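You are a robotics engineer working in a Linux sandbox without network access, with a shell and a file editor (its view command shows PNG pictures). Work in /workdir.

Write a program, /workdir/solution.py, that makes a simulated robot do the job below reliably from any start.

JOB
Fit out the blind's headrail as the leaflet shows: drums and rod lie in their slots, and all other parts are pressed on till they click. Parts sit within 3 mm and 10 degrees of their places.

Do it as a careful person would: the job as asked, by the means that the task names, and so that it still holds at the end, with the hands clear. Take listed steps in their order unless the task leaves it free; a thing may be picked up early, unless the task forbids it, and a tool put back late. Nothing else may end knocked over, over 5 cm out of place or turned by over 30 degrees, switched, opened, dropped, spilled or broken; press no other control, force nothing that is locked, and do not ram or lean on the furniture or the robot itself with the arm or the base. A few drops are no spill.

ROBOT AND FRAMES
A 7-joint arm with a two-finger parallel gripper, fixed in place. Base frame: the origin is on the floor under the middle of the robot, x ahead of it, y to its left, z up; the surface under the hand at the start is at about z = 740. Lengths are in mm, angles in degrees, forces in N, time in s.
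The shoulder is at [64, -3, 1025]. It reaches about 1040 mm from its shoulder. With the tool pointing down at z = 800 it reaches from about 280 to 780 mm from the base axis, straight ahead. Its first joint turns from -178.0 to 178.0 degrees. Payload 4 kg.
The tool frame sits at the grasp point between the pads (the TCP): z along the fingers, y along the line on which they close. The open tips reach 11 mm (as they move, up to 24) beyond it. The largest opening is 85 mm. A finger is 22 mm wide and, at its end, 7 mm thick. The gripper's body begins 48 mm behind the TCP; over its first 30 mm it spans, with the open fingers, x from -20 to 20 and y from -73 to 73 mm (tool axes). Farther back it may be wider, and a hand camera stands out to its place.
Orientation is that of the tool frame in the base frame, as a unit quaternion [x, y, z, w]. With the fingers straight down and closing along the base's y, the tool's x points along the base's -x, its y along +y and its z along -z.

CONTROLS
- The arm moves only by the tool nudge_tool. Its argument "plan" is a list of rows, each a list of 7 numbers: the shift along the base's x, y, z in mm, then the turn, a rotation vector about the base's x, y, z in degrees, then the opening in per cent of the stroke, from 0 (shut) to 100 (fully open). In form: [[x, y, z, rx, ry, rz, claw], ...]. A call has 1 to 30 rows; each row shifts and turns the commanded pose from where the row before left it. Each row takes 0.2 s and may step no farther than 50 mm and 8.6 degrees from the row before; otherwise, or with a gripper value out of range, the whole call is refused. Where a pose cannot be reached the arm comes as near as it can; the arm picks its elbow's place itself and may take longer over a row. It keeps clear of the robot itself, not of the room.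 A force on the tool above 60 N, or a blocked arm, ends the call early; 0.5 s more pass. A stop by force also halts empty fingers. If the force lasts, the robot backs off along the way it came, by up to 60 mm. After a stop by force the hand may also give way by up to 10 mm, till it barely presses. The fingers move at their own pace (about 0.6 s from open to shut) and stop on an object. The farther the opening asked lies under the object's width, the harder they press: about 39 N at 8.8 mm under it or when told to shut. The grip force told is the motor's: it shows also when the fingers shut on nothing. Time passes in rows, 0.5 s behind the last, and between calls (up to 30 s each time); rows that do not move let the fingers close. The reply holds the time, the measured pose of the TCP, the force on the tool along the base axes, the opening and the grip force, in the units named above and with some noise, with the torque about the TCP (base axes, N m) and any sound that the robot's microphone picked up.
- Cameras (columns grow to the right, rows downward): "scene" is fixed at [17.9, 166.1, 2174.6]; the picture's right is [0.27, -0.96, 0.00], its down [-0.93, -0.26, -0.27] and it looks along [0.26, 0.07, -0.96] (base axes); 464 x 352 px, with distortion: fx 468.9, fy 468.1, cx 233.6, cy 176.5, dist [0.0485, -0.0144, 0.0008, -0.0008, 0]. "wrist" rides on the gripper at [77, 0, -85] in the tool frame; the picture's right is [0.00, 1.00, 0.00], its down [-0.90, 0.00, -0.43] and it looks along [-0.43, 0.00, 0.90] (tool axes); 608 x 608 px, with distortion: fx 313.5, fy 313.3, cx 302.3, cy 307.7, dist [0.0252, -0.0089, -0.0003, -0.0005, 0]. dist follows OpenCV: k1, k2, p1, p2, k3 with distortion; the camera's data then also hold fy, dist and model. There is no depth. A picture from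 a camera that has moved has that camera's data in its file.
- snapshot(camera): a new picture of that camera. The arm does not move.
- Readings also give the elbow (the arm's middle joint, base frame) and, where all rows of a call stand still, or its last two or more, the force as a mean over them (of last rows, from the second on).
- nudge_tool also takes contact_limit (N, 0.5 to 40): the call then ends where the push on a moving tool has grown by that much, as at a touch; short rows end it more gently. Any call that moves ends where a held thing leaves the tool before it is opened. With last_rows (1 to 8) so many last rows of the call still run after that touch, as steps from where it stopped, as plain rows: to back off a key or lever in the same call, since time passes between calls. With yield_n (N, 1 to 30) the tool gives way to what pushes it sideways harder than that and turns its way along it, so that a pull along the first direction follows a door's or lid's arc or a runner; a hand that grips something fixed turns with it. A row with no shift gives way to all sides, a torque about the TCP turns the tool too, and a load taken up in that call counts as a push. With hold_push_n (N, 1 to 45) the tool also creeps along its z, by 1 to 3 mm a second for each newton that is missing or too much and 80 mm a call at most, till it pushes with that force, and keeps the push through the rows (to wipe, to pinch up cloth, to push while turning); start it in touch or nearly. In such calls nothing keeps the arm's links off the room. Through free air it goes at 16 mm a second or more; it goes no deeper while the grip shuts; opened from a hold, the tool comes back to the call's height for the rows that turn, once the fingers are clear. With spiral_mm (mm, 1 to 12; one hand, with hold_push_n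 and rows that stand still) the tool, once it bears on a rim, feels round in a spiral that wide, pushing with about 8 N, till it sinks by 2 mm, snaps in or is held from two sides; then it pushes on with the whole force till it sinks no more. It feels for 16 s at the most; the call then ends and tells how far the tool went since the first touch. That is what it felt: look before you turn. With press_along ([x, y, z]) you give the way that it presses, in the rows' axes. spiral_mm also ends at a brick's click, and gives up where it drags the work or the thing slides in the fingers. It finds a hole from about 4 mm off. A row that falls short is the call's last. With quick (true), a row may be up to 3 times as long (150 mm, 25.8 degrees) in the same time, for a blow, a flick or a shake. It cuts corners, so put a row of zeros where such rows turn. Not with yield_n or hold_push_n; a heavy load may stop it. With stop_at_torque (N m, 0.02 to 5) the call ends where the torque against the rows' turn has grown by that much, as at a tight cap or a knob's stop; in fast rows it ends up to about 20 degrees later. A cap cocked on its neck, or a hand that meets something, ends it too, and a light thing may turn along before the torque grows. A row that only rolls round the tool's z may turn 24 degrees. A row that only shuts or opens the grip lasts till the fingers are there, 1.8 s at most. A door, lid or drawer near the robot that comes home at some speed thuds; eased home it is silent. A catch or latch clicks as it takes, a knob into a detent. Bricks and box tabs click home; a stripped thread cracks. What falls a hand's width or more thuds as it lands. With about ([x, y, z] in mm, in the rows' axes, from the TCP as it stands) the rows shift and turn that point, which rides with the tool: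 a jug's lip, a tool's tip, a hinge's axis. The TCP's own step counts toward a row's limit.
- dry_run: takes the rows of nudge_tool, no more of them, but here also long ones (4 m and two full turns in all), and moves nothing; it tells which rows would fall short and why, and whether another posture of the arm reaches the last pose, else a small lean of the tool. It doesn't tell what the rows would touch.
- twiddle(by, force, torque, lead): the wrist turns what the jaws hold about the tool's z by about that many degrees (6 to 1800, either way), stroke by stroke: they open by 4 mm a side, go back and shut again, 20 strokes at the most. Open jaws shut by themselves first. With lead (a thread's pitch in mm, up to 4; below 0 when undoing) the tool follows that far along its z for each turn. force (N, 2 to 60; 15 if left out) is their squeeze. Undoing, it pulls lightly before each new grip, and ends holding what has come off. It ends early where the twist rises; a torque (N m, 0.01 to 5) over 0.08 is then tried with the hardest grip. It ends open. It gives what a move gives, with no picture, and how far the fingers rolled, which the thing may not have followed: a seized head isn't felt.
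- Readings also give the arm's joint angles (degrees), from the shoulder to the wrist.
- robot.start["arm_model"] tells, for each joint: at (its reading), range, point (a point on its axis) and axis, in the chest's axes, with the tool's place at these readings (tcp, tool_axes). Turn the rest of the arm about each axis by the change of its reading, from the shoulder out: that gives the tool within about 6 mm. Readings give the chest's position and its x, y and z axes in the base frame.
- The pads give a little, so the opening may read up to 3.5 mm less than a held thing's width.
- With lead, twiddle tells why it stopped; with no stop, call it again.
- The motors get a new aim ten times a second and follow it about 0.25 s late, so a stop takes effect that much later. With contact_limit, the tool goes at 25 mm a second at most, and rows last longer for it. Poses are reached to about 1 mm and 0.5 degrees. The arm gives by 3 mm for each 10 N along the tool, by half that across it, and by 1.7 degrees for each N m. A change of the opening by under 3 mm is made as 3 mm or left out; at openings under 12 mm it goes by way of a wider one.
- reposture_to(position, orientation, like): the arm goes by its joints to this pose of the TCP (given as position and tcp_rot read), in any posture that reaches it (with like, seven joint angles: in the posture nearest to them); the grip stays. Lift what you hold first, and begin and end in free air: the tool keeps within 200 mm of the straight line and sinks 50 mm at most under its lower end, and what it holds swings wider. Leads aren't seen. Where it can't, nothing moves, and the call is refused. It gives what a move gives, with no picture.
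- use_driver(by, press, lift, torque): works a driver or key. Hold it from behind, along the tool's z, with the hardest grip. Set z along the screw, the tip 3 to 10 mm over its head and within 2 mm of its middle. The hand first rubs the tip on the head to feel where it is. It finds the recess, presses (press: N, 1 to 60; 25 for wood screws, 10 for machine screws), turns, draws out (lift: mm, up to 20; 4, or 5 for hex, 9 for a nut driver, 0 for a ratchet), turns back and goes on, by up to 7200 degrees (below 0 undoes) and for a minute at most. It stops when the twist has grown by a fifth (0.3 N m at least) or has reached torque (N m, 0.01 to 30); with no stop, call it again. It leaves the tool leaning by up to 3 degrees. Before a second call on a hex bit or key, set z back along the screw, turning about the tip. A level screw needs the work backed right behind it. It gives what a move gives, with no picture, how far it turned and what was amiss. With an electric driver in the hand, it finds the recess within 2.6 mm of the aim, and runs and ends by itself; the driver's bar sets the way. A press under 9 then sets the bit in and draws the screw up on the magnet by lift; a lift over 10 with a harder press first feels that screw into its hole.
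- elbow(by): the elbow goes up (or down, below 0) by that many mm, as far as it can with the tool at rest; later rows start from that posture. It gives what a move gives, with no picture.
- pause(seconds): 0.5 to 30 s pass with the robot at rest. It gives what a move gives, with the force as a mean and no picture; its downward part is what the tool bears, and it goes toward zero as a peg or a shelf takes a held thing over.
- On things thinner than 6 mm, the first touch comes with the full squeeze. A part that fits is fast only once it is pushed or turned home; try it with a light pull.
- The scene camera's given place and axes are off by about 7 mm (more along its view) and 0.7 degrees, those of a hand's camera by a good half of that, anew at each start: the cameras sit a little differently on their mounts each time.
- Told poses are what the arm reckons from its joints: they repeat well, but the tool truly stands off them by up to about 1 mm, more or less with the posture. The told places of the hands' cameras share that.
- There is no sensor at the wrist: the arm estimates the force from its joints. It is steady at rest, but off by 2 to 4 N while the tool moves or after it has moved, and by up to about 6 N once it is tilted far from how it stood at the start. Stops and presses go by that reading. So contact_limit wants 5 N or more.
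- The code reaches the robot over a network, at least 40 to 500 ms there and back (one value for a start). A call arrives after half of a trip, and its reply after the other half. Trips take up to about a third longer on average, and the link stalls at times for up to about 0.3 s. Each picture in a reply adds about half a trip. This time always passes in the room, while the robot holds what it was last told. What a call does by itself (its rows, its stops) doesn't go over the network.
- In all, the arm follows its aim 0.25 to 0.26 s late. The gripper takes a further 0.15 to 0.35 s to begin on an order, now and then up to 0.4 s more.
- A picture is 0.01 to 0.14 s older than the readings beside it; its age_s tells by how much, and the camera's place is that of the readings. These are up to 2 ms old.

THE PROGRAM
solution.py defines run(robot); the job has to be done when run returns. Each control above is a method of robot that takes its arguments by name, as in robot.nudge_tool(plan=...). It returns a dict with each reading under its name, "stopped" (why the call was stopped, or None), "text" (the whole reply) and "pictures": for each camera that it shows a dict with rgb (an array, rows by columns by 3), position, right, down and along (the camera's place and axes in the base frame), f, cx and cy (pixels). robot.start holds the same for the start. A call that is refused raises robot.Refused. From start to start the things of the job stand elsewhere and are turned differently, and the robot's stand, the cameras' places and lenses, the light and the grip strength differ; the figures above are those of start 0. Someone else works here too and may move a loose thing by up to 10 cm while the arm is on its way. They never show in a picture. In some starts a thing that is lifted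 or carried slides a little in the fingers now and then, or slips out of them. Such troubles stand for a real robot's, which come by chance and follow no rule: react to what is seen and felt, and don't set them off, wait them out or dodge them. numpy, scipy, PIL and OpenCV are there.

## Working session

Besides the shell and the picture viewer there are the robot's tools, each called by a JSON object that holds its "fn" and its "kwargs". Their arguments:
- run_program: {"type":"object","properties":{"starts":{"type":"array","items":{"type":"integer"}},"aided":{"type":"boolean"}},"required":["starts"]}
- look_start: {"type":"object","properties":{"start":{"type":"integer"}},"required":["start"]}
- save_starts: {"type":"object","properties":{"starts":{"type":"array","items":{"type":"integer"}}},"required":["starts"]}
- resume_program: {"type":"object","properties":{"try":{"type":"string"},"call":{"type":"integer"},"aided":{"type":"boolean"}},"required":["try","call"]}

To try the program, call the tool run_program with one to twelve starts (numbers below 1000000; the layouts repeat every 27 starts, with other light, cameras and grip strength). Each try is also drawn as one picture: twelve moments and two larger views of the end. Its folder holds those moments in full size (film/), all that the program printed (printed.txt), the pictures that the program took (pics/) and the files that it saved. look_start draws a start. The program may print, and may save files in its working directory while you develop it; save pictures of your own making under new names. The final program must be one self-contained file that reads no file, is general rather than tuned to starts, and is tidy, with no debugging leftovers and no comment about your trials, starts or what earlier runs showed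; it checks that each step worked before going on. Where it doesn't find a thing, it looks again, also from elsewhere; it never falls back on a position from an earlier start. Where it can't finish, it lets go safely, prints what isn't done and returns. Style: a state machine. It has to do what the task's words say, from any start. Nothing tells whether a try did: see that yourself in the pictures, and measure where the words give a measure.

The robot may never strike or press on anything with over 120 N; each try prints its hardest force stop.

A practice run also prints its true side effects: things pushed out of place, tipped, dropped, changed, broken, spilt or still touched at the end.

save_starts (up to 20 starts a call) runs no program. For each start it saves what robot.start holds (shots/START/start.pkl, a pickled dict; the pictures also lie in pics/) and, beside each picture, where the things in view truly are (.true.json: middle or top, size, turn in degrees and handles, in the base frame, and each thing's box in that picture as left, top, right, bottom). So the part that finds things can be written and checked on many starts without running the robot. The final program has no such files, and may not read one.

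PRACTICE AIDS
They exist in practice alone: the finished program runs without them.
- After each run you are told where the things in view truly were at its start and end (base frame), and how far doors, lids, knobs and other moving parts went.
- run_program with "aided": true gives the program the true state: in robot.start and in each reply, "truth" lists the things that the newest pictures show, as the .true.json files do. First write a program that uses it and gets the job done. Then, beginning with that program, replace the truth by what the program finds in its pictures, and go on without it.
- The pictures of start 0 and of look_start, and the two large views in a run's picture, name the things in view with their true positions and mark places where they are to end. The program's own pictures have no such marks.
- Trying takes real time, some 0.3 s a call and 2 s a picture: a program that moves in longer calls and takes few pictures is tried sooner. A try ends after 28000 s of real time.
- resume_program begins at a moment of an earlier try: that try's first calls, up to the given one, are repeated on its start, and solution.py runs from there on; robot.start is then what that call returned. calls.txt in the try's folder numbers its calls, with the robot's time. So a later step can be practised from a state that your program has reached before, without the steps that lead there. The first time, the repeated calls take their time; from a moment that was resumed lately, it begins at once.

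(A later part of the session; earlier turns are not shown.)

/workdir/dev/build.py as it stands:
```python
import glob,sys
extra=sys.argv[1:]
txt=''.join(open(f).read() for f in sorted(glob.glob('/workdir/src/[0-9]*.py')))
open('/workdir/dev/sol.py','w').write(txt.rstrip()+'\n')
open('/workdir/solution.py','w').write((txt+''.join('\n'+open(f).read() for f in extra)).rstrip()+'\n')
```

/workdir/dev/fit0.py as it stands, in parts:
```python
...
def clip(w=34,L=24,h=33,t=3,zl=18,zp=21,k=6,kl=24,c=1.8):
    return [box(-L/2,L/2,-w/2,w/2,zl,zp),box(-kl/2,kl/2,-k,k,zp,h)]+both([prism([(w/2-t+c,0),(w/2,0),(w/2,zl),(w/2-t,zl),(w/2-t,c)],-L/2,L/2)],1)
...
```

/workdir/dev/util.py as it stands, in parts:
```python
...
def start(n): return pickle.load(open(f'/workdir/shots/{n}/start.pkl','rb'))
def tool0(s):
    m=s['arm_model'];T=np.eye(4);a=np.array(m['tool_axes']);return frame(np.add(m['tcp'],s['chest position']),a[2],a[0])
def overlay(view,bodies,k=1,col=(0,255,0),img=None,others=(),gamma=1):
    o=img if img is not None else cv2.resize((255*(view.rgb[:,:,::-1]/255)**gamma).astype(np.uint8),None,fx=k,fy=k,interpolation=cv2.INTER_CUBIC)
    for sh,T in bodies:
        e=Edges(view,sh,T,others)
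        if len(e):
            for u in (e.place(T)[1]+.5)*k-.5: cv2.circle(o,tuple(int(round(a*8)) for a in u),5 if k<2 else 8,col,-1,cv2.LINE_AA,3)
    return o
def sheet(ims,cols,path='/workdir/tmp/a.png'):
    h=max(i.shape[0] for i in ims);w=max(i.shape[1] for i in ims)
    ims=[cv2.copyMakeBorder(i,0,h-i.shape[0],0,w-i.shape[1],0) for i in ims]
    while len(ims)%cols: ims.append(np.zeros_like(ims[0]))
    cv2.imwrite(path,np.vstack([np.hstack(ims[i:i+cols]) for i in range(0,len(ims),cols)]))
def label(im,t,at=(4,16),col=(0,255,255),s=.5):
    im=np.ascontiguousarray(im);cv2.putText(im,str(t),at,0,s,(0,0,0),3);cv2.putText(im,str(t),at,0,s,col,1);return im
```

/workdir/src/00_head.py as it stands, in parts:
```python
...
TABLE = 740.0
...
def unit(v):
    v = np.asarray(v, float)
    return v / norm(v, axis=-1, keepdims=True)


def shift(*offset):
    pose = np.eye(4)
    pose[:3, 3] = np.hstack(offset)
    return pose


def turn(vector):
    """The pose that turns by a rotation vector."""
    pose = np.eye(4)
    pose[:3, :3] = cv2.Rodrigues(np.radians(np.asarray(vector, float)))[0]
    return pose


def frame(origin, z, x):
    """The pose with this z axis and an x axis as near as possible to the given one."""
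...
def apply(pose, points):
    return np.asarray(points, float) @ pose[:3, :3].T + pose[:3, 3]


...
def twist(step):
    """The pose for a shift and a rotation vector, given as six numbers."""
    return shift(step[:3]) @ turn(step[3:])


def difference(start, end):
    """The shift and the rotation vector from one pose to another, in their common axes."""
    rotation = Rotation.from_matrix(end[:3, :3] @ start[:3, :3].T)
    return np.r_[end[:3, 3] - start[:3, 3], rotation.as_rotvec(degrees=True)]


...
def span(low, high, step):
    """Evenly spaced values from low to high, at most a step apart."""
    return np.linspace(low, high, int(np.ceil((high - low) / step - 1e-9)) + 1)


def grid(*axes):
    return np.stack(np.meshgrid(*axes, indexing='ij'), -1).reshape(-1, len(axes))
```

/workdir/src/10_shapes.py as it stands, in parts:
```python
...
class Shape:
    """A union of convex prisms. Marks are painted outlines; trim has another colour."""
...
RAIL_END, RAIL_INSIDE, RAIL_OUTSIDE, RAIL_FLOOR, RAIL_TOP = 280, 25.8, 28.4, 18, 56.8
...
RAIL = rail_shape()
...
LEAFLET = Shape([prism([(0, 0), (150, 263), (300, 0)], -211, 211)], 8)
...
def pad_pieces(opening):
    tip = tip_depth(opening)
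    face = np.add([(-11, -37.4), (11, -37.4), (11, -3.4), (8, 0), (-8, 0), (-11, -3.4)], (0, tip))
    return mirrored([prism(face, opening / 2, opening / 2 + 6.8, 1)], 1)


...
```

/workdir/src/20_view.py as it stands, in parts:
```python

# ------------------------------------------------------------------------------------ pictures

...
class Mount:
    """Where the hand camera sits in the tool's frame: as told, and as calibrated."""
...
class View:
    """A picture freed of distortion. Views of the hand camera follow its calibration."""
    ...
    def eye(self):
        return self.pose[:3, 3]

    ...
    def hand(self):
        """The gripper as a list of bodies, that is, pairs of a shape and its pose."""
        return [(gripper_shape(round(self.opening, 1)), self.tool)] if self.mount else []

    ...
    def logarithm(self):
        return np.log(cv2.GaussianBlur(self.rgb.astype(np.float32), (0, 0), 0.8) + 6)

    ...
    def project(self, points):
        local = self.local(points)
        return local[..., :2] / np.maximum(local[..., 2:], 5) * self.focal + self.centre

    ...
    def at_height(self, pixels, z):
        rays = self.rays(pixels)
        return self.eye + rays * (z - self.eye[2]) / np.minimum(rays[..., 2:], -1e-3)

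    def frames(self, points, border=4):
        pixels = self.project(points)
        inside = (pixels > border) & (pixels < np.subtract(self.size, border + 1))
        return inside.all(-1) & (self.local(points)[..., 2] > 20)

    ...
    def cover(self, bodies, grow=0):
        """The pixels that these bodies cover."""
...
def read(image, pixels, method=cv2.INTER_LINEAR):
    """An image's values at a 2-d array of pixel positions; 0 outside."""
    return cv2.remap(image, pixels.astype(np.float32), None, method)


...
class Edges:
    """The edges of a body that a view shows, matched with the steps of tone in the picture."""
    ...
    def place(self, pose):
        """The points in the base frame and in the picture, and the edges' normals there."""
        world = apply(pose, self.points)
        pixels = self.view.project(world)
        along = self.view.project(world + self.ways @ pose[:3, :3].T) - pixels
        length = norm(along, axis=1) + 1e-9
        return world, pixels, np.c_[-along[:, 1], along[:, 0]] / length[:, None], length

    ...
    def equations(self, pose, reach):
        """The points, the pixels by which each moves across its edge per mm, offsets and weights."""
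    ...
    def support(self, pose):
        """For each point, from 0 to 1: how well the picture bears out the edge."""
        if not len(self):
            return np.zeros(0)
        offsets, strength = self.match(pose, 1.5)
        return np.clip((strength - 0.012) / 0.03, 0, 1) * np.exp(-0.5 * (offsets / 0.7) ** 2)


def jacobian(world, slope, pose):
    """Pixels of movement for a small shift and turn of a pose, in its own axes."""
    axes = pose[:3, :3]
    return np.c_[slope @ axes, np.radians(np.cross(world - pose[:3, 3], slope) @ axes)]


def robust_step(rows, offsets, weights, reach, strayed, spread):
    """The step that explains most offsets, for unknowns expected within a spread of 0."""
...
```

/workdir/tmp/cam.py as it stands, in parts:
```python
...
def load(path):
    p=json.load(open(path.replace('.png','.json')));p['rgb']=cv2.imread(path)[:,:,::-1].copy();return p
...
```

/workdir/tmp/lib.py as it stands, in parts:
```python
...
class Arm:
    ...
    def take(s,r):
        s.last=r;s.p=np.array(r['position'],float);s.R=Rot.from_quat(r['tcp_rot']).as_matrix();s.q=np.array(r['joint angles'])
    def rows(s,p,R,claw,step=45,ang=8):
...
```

View /workdir/tmp/a.png

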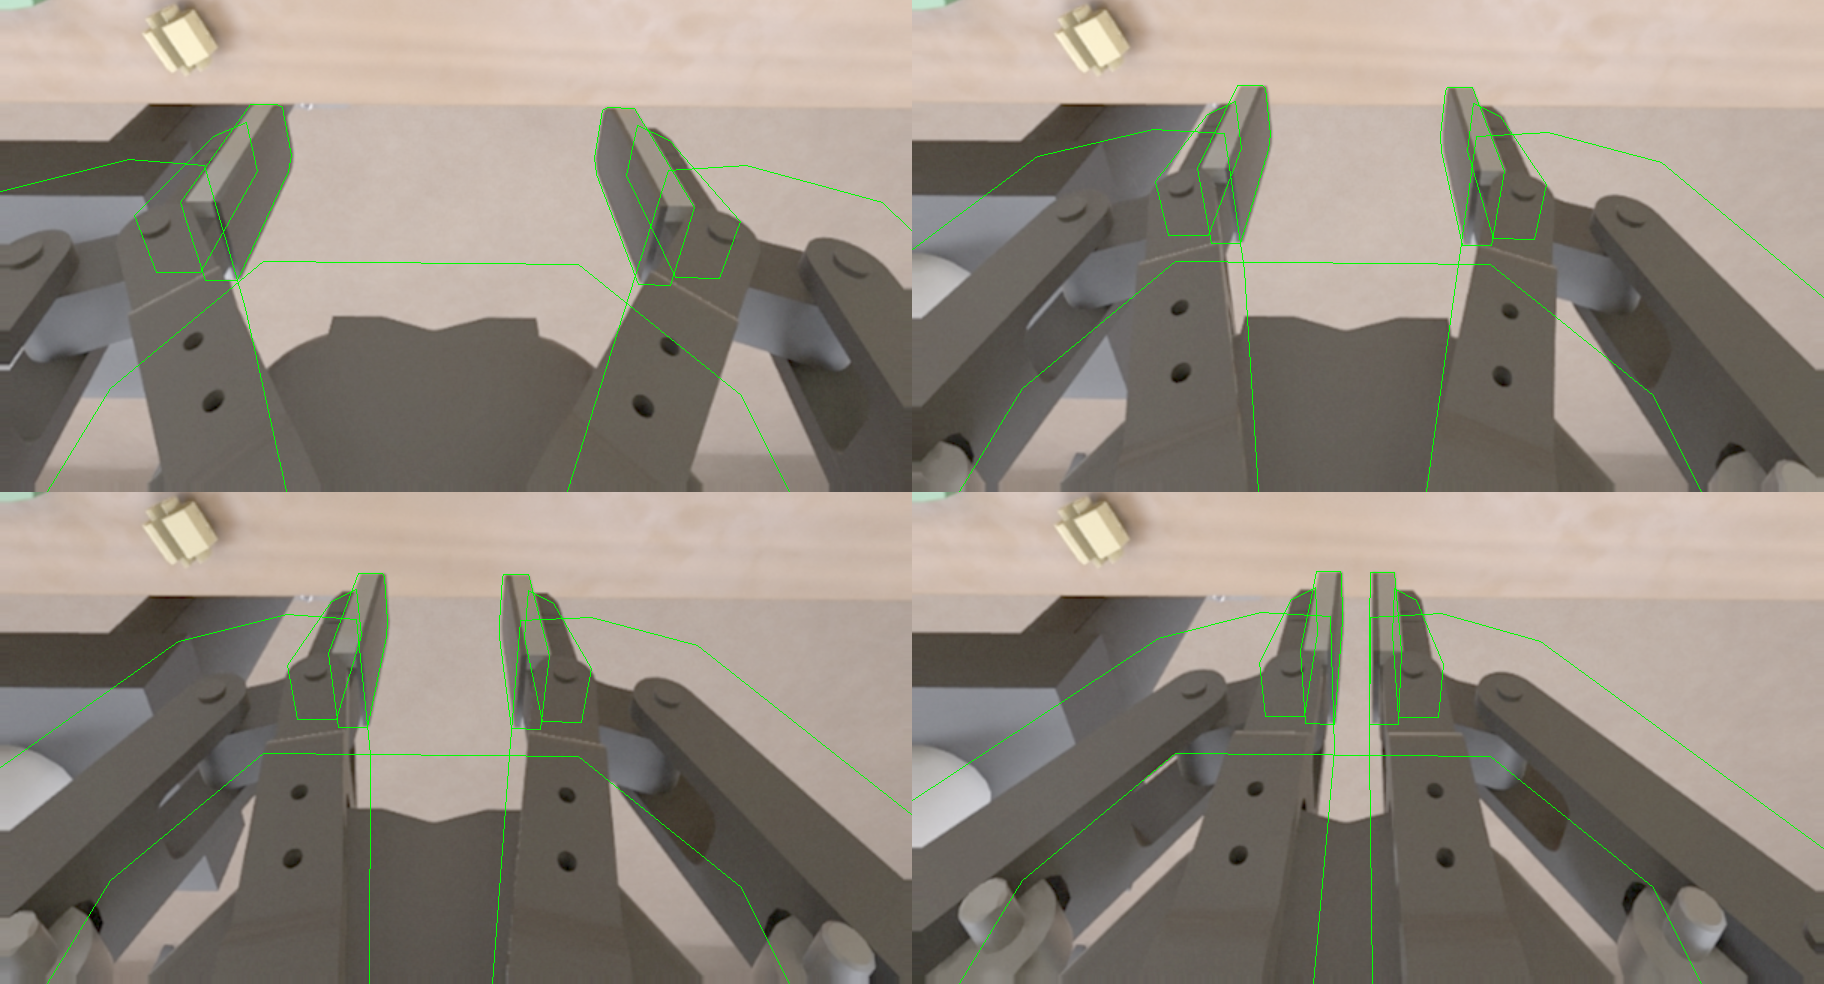

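```bash
cd /workdir/src
cat > 30_scene.py <<'EOF'

# ------------------------------------------------------------------- finding the fixed things

def paleness(view):
    """The picture's blue, in which white stands out from wood; NaN on the gripper."""
    return np.where(view.cover(view.hand), np.nan, view.logarithm[..., 2]).astype(np.float32)


def search_rail(views):
    """The likeliest place of a pale bar of the rail's size, and its score from 0 to 1."""
    cell, half = 4, 280
    axis = np.arange(-half, half) * cell
    points = grid(axis, axis, [TABLE + 35]).reshape(2 * half, 2 * half, 3)
    maps = [np.where(view.frames(points), read(paleness(view), view.project(points)), np.nan)
            .astype(np.float32) for view in views]
    best = 0, None
    for angle in np.arange(0, 180, 1.5):
        warp = cv2.getRotationMatrix2D((half, half), angle, 1)
        contrast = np.zeros(points.shape[:2], np.float32)
        for image in maps:
            image = cv2.warpAffine(image, warp, image.shape, borderValue=np.nan)
            inside, flank = (sum(np.roll(image, k, 0) for k in rows) / len(rows)
                             for rows in ((-4, -2, 0, 2, 4), (-1, 1)))
            ridge = inside - np.maximum(np.roll(flank, 14, 0), np.roll(flank, -14, 0))
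            contrast = np.fmax(contrast, np.minimum(ridge / 0.6, 1))
        cells = 2 * RAIL_END // cell
        score = 1.6 * cv2.blur(contrast, (cells, 1)) - 0.6 * cv2.blur(contrast, (cells + 40, 1))
        row, column = np.unravel_index(score.argmax(), score.shape)
        if score[row, column] > best[0]:
            back = cv2.invertAffineTransform(warp)
            y, x = (back @ [column, row, 1] - half) * cell
            best = score[row, column], frame([x, y, TABLE], Z, np.array([back[1, 0], back[0, 0], 0]))
    return best


def search_leaflet(views, rail):
    """The likeliest place of the leaflet's pale board behind the rail, and its score."""
    foot, top = LEAFLET.pieces[0][1, :2]
    up, width = unit(top - foot), foot[0]
    rim = [(X * x, -up) for x in span(15 - width, width - 15, 25)]
    rim += [(X * x + top - foot, up) for x in span(15 - width, width - 15, 50)]
    rim += [(X * side * width + up * h, X * side) for side in (-1, 1) for h in span(15, 285, 25)]
    points, outward = map(np.array, zip(*rim))
    places = grid(span(-450, 450, 10), span(120, 450, 10), [0])
    images = [paleness(view) for view in views]
    best = 0, None
    for yaw in span(-45, 45, 3):
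        pose = rail @ turn(Z * yaw)
        contrast = np.zeros((len(places), len(points)), np.float32)
        for view, image in zip(views, images):
            inner, outer = (apply(pose, points + side * outward) + (places @ rail[:3, :3].T)[:, None]
                            for side in (-9, 9))
            step = read(image, view.project(inner)) - read(image, view.project(outer))
            step = np.where(view.frames(inner) & view.frames(outer), step, 0)
            contrast += np.clip(np.nan_to_num(step) / 0.4, -0.5, 1)
        score = np.minimum(contrast, 1.5).mean(1)
        if score.max() > best[0]:
            best = score.max(), rail @ shift(places[score.argmax()]) @ turn(Z * yaw)
    return best


def pad_edges(view):
    return Edges(view, Shape(pad_pieces(view.opening), 1.5), view.tool)


def locate_pads(views):
    """Shift the hand camera to where the pads appear as they do in these views."""
    view = views[0]
    mount = view.mount
    world, _, normals, _ = pad_edges(view).place(view.tool)
    tones = [cv2.GaussianBlur(v.tone.mean(2), (0, 0), 1.2) for v in views]
    shifts = grid(*[span(-16, 16, 1.4)] * 3)
    pixels = view.project(world - (shifts @ view.tool[:3, :3].T)[:, None])
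    steps = np.min([abs(read(tone, pixels + 2 * normals) - read(tone, pixels - 2 * normals))
                    for tone in tones], axis=0)
    mount.pose = shift(shifts[np.minimum(steps, 0.12).mean(1).argmax()]) @ mount.pose


def calibrate(views, rail, others=(), reaches=(5, 3, 2, 1.5, 1.5)):
    """Fit the hand camera's mount and the rail to the rail's and the pads' edges in some views,
    each of which may be a little off by itself. Returns the rail's pose and its edges' support."""
    mount, count = views[0].mount, len(views)
    spread = np.r_[[10] * 3, [0.7] * 3, 50, 50, 0.5, 0.05, 0.05, 10, [0.3] * 3 * count]
    strayed = np.zeros(len(spread))
    for reach in reaches:
        strayed[:6] = difference(np.eye(4), inv(mount.told) @ mount.pose)
        strayed[8] = rail[2, 3] - TABLE
        strayed[9:11] = np.degrees([rail[2, 1], -rail[2, 0]])
        blocks = []
        for number, view in enumerate(views):
            for edges, pose in ((Edges(view, RAIL, rail, others), rail), (pad_edges(view), view.tool)):
                if len(edges):
                    world, slope, offsets, weights = edges.equations(pose, reach)
                    rows = np.zeros((len(world), len(spread)))
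                    rows[:, :6] = -jacobian(world, slope, view.pose)
                    if pose is rail:
                        rows[:, 6:12] = jacobian(world, slope, rail)
                        rows[:, 12 + 3 * number:15 + 3 * number] = slope
                    blocks.append((rows, offsets, weights * (0.3 if pose is rail else 1 / count)))
        step = robust_step(*map(np.concatenate, zip(*blocks)), reach, strayed, spread)
        mount.pose = mount.pose @ twist(step[:6])
        rail = rail @ twist(step[6:12])
    return rail, np.concatenate([Edges(view, RAIL, rail, others).support(rail) for view in views])

EOF
cat > 50_arm.py <<'EOF'

# ----------------------------------------------------------------------------------------- arm

class Kinematics:
    """The arm's joints and the tool's pose, from the model that the robot tells."""

    def __init__(self, start):
        model = start['arm_model']
        chest = np.eye(4)
        chest[:3] = np.c_[np.transpose(start['chest axes']), start['chest position']]
        self.zero, self.limits = np.array(model['at']), np.array(model['range'])
        self.points = apply(chest, model['point'])
        self.axes = unit(model['axis']) @ chest[:3, :3].T
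        axes = np.array(model['tool_axes'])
        self.tool = chest @ frame(model['tcp'], axes[2], axes[0])
        self.shoulder = self.points[1]
        self.wrist = apply(inv(self.tool), self.points[5])

    def forward(self, joints):
        """The tool's pose, and the place and axis of each joint."""
        rotation, offset, points, axes = np.eye(3), np.zeros(3), [], []
        for axis, point, angle in zip(self.axes, self.points, np.radians(joints - self.zero)):
            points.append(rotation @ point + offset)
            axes.append(rotation @ axis)
            rotation = rotation @ cv2.Rodrigues(axis * angle)[0]
            offset = points[-1] - rotation @ point
        pose = np.eye(4)
        pose[:3] = np.c_[rotation, offset]
        return pose @ self.tool, np.array(points), np.array(axes)

    def solve(self, goal, joints):
        """The joints near these that reach a pose with the upper arm's roll kept, or None."""
        joints, free = np.array(joints, float), [0, 1, 3, 4, 5, 6]
        for _ in range(30):
            pose, points, axes = self.forward(joints)
            error = np.r_[(goal - pose)[:3, 3] / 300,
                          cv2.Rodrigues(goal[:3, :3] @ pose[:3, :3].T)[0].ravel()]
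            if norm(error) < 1e-3:
                return (joints + 180) % 360 - 180
            rates = np.c_[np.cross(axes, pose[:3, 3] - points) / 300, axes][free].T
            step = rates.T @ np.linalg.solve(rates @ rates.T + 1e-3 * np.eye(6), error)
            joints[free] += np.degrees(step * min(1, 0.8 / abs(step).max()))
        return None

    def strain(self, joints):
        """How awkward a posture is: near a limit, stretched out, or with a straight wrist."""
        if joints is None:
            return np.inf
        room = np.minimum(joints - self.limits[:, 0], self.limits[:, 1] - joints)
        if room.min() < 4 or joints[3] < 12:
            return np.inf
        return (np.maximum(20 - room, 0).sum() + max(35 - joints[3], 0)
                + max(20 - abs(joints[5]), 0) + 0.2 * abs(joints[2])) / 20

    def within_reach(self, goal):
        wrist = apply(goal, self.wrist) - self.shoulder
        return norm(wrist) < 730 and norm(wrist[:2]) > 260

    def posture(self, goal, then=()):
        """The easiest joints for a pose from which the arm can go on to further poses,
        and their strain."""
        best = None, np.inf
        if all(self.within_reach(pose) for pose in (goal, *then)):
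            wrist = apply(goal, self.wrist) - self.points[0]
            heading = np.degrees(np.arctan2(wrist[1], wrist[0])) * self.axes[0, 2]
            for roll in (0, 25, -25, 50, -50):
                joints = self.solve(goal, [heading, 35, roll, 85, 0, 60, 0])
                if joints is None:
                    continue
                flipped = (joints * [1, 1, 1, 1, 1, -1, 1] + [0, 0, 0, 0, 180, 0, 180] + 180) % 360 - 180
                for joints in (joints, self.solve(goal, flipped)):
                    if self.strain(joints) < best[1]:
                        strain = max(self.strain(j) for j in (joints, *(self.solve(p, joints) for p in then)))
                        best = min(best, (joints, strain), key=lambda option: option[1])
                if best[1] < 0.3 + 0.01 * abs(roll):
                    break
        return best


class Arm:
    """The robot's controls, and what its last reply told."""

    STROKE = 85.2

    def __init__(self, robot):
        self.robot, self.kinematics = robot, Kinematics(robot.start)
        self.claw, self.clicks = 100.0, 0
        self.note(robot.start)
        self.mount = Mount(self.pose, robot.start['pictures']['wrist'])

    def note(self, reply):
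        self.pose = shift(reply['position'])
        self.pose[:3, :3] = Rotation.from_quat(reply['tcp_rot']).as_matrix()
        self.joints, self.opening = np.array(reply['joint angles']), reply['opening']
        self.force = np.array(reply.get('mean force', reply['force']))
        self.stopped = reply['stopped']
        self.clicks += sum(reply['text'].count(word) for word in ('snap', 'click'))

    def run(self, steps, **options):
        """Run rows of shifts and turns. Tells whether they ran to their end."""
        rows = [[float(value) for value in (*step, self.claw)] for step in steps]
        for first in range(0, len(rows), 30):
            self.note(self.robot.nudge_tool(plan=rows[first:first + 30], **options))
            if self.stopped:
                return False
        return True

    def move(self, goal, pace=30, rest=0, **options):
        """Go straight to a pose, by at most pace mm a row."""
        way = difference(self.pose, goal)
        count = int(max(norm(way[:3]) / pace, norm(way[3:]) / 6)) + 1
        return self.run([way / count] * count + [np.zeros(6)] * rest, **options)

    def swing(self, goal, joints):
        """Go to a pose by the joints. Tells whether the arm got there."""
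        try:
            self.note(self.robot.reposture_to(
                position=goal[:3, 3].tolist(), like=joints.tolist(),
                orientation=Rotation.from_matrix(goal[:3, :3]).as_quat().tolist()))
        except self.robot.Refused:
            return False
        return norm(difference(self.pose, goal)) < 6

    def look(self):
        """A new view from the hand. Its camera also tells the tool's pose more finely."""
        view = View(self.robot.snapshot(camera='wrist')['pictures']['wrist'], self.mount, self.opening)
        self.pose = view.tool
        return view

    def overlook(self):
        return View(self.robot.snapshot(camera='scene')['pictures']['scene'])

EOF
cd /workdir; python3 dev/build.py; cat > dev/t2.py <<'EOF'
from util import *
class R: pass
ims=[];ims2=[];out={}
for n in list(range(27)):
    s=start(n);r=R();r.start=s;a=Arm(r);m=a.mount
    w=View(s['pictures']['wrist'],m,s['opening']);sc=View(s['pictures']['scene']);t0=time.time()
    locate_pads([w]);t1=time.time();d=(m.pose-m.told)[:3,3]
    score,rail=search_rail([sc,w]);t2=time.time()
    if rail[:3,3]@rail[:3,1]<0: rail=rail@turn(Z*180)
    ls,leaf=search_leaflet([sc,w],rail);t3=time.time()
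    rod=[t for t in json.load(open(f'shots/{n}/pics/000_scene.true.json'))['things'] if t['name']=='tilt rod']
    gaze=sc.at_height(sc.centre,TABLE)
    L=inv(rail)@leaf
    print(n,m.told[:3,3],d,round(score,2),apply(inv(rail),rod[0]['centre']) if rod else None,'gaze',apply(inv(rail),gaze)[:2].round(),'leaf',round(ls,2),L[:2,3],np.degrees(np.arctan2(L[1,0],L[0,0])).round(),np.round([t1-t0,t2-t1,t3-t2],1))
    ims.append(label(overlay(sc,[(RAIL,rail),(LEAFLET,leaf)]),n));ims2.append(overlay(w,[(Shape(pad_pieces(w.opening)),w.tool)],gamma=.6)[330:540,90:520])
    out[n]=rail
sheet(ims[:16],4);sheet(ims2,4,'tmp/b.png');pickle.dump(out,open('tmp/rails.pkl','wb'))
EOF
python3 dev/t2.py
```

```text
0 [ 76.5  -0.1 -84.8] [ 2.09  0.7  -0.7 ] 1.08 [ 10.11 103.95  19.  ] gaze [-26. -64.] leaf 1.18 [-100.  210.] -6.0 [0.3 0.6 1.6]
1 [ 76.73  -0.35 -84.45] [-2.09  0.7   2.09] 1.11 [-5.52 92.43 19.  ] gaze [  52. -100.] leaf 0.97 [ 60. 200.] 6.0 [0.3 0.6 1.6]
2 [ 77.03   0.15 -84.55] [-2.09 -2.09 -3.48] 1.11 [ 4. 90. 19.] gaze [ 20. -82.] leaf 1.08 [-50. 220.] 6.0 [0.3 0.6 1.6]
3 [ 76.9  -0.2 -84.8] [-3.48 -2.09 -4.87] 1.12 [ 2. 92. 19.] gaze [-38. -20.] leaf 1.03 [ 40. 180.] -3.0 [0.3 0.6 1.6]
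4 [ 76.7    0.15 -83.9 ] [  0.7    3.48 -10.43] 1.1 [  4. 106.  19.] gaze [-15.  18.] leaf 0.94 [  0. 210.] 12.0 [0.3 0.6 1.6]
5 [ 76.86   0.05 -84.71] [-0.7  -6.26  2.09] 1.11 [-0. 94. 19.] gaze [ 32. -76.] leaf 0.94 [ 10. 230.] 12.0 [0.2 0.6 1.7]
6 [ 77.1  -0.3 -84.6] [ 3.48  2.09 -2.09] 1.1 [ 5.7  95.95 19.  ] gaze [-47. -44.] leaf 1.13 [-80. 190.] 0.0 [0.3 0.7 1.6]
7 [ 76.63   0.   -84.75] [-2.09  3.48  0.7 ] 1.1 [ 8. 80. 19.] gaze [ -69. -174.] leaf 0.93 [ 90. 150.] -3.0 [0.3 0.6 1.7]
8 [ 77.   -0.1 -84.6] [-0.7  -2.09 -6.26] 1.11 [ -9.89 103.95  19.  ] gaze [-84. -29.] leaf 0.94 [-10. 160.] -3.0 [0.3 0.6 1.6]
9 [ 76.8    0.19 -84.7 ] [-2.09  2.09 -4.87] 1.12 [ 7.13 96.32 19.  ] gaze [-16.   5.] leaf 0.94 [ 40. 220.] -12.0 [0.3 0.6 1.6]
10 [ 76.9  -0.1 -84.5] [-2.09  2.09 -2.09] 1.11 [-17.89  99.95  19.  ] gaze [21.  1.] leaf 1.1 [ 10. 230.] 9.0 [0.3 0.7 1.7]
11 [ 76.8  -0.1 -84.3] [-0.7   0.7   3.48] 1.04 [ 8. 94. 19.] gaze [3. 4.] leaf 1.19 [ 10. 240.] 6.0 [0.3 0.5 1.6]
12 [ 76.73   0.2  -84.55] [ 2.09 -2.09 -0.7 ] 1.11 [-15.99  97.45  19.  ] gaze [  19. -119.] leaf 0.85 [-50. 200.] 3.0 [0.3 0.6 1.8]
13 [ 76.8   -0.02 -84.9 ] [ 0.7  -2.09  3.48] 1.13 [ -4.1  102.16  19.  ] gaze [-70. -43.] leaf 1.1 [-20. 190.] 0.0 [0.3 0.7 1.7]
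14 [ 77.2  -0.1 -84.8] [-4.87 -0.7   4.87] 1.11 [  8.78 105.12  19.  ] gaze [-23.   5.] leaf 0.9 [-100.  230.] -12.0 [0.3 0.7 1.7]
15 [ 77.   -0.1 -84.6] [ 2.09 -0.7  -2.09] 1.08 [ -7.39 111.95  19.  ] gaze [ 21. -17.] leaf 0.78 [ 20. 180.] -6.0 [0.3 0.7 1.8]
16 [ 76.9   -0.07 -84.6 ] [ 2.09  0.7  -3.48] 1.1 [ -7.69 102.16  19.  ] gaze [-5. 65.] leaf 1.03 [110. 240.] 6.0 [0.3 0.7 1.8]
17 [ 77.    0.  -84.6] [0.7  4.87 0.7 ] 1.11 [ 2.41 98.16 19.  ] gaze [-32. -58.] leaf 0.91 [ 40. 170.] -15.0 [0.3 0.7 1.8]
18 [ 76.63   0.3  -84.55] [-2.09 -2.09  4.87] 1.12 [ 4.61 91.95 19.  ] gaze [-55.   3.] leaf 1.1 [-40. 190.] 3.0 [0.3 0.7 1.9]
19 [ 77.33  -0.15 -84.45] [-9.04  3.48  3.48] 1.08 [-23.05  71.29  18.  ] gaze [-28. -37.] leaf 1.13 [ 40. 170.] 3.0 [0.3 1.  1.9]
20 [ 76.7   -0.15 -84.6 ] [-3.48 -0.7  11.83] 1.1 [12.2  99.95 19.  ] gaze [ 52. -49.] leaf 1.04 [ 10. 180.] -9.0 [0.3 0.8 1.8]
21 [ 76.9    0.15 -84.6 ] [-0.7  -2.09  0.7 ] 1.11 [ 4. 96. 19.] gaze [ -1. -62.] leaf 0.8 [-100.  200.] -3.0 [0.3 0.8 1.8]
22 [ 76.8  -0.1 -84.7] [2.09 2.09 2.09] 1.1 [ 1.65 93.62 19.  ] gaze [ -27. -102.] leaf 1.21 [-100.  190.] -3.0 [0.3 0.7 2. ]
23 [ 76.9    0.35 -84.8 ] [ 6.26 -0.7  -2.09] 1.07 [ 1.33 86.37 19.  ] gaze [-59. -91.] leaf 0.99 [110. 220.] -6.0 [0.3 0.7 1.8]
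24 [ 77.17   0.1  -84.35] [-7.65  2.09  3.48] 1.11 [-6.3  91.95 19.  ] gaze [-103.   16.] leaf 1.1 [ 20. 220.] -12.0 [0.3 0.7 1.7]
25 [ 76.83  -0.02 -84.55] [-3.48  0.7  -6.26] 1.1 [ 7.73 91.7  19.  ] gaze [  19. -111.] leaf 0.8 [100. 210.] -3.0 [0.3 0.7 1.8]
26 [ 76.6   -0.15 -84.7 ] [-2.09  2.09 -3.48] 1.11 [-8. 90. 19.] gaze [-26.  29.] leaf 0.99 [ 40. 220.] 0.0 [0.3 0.6 1.6]
```

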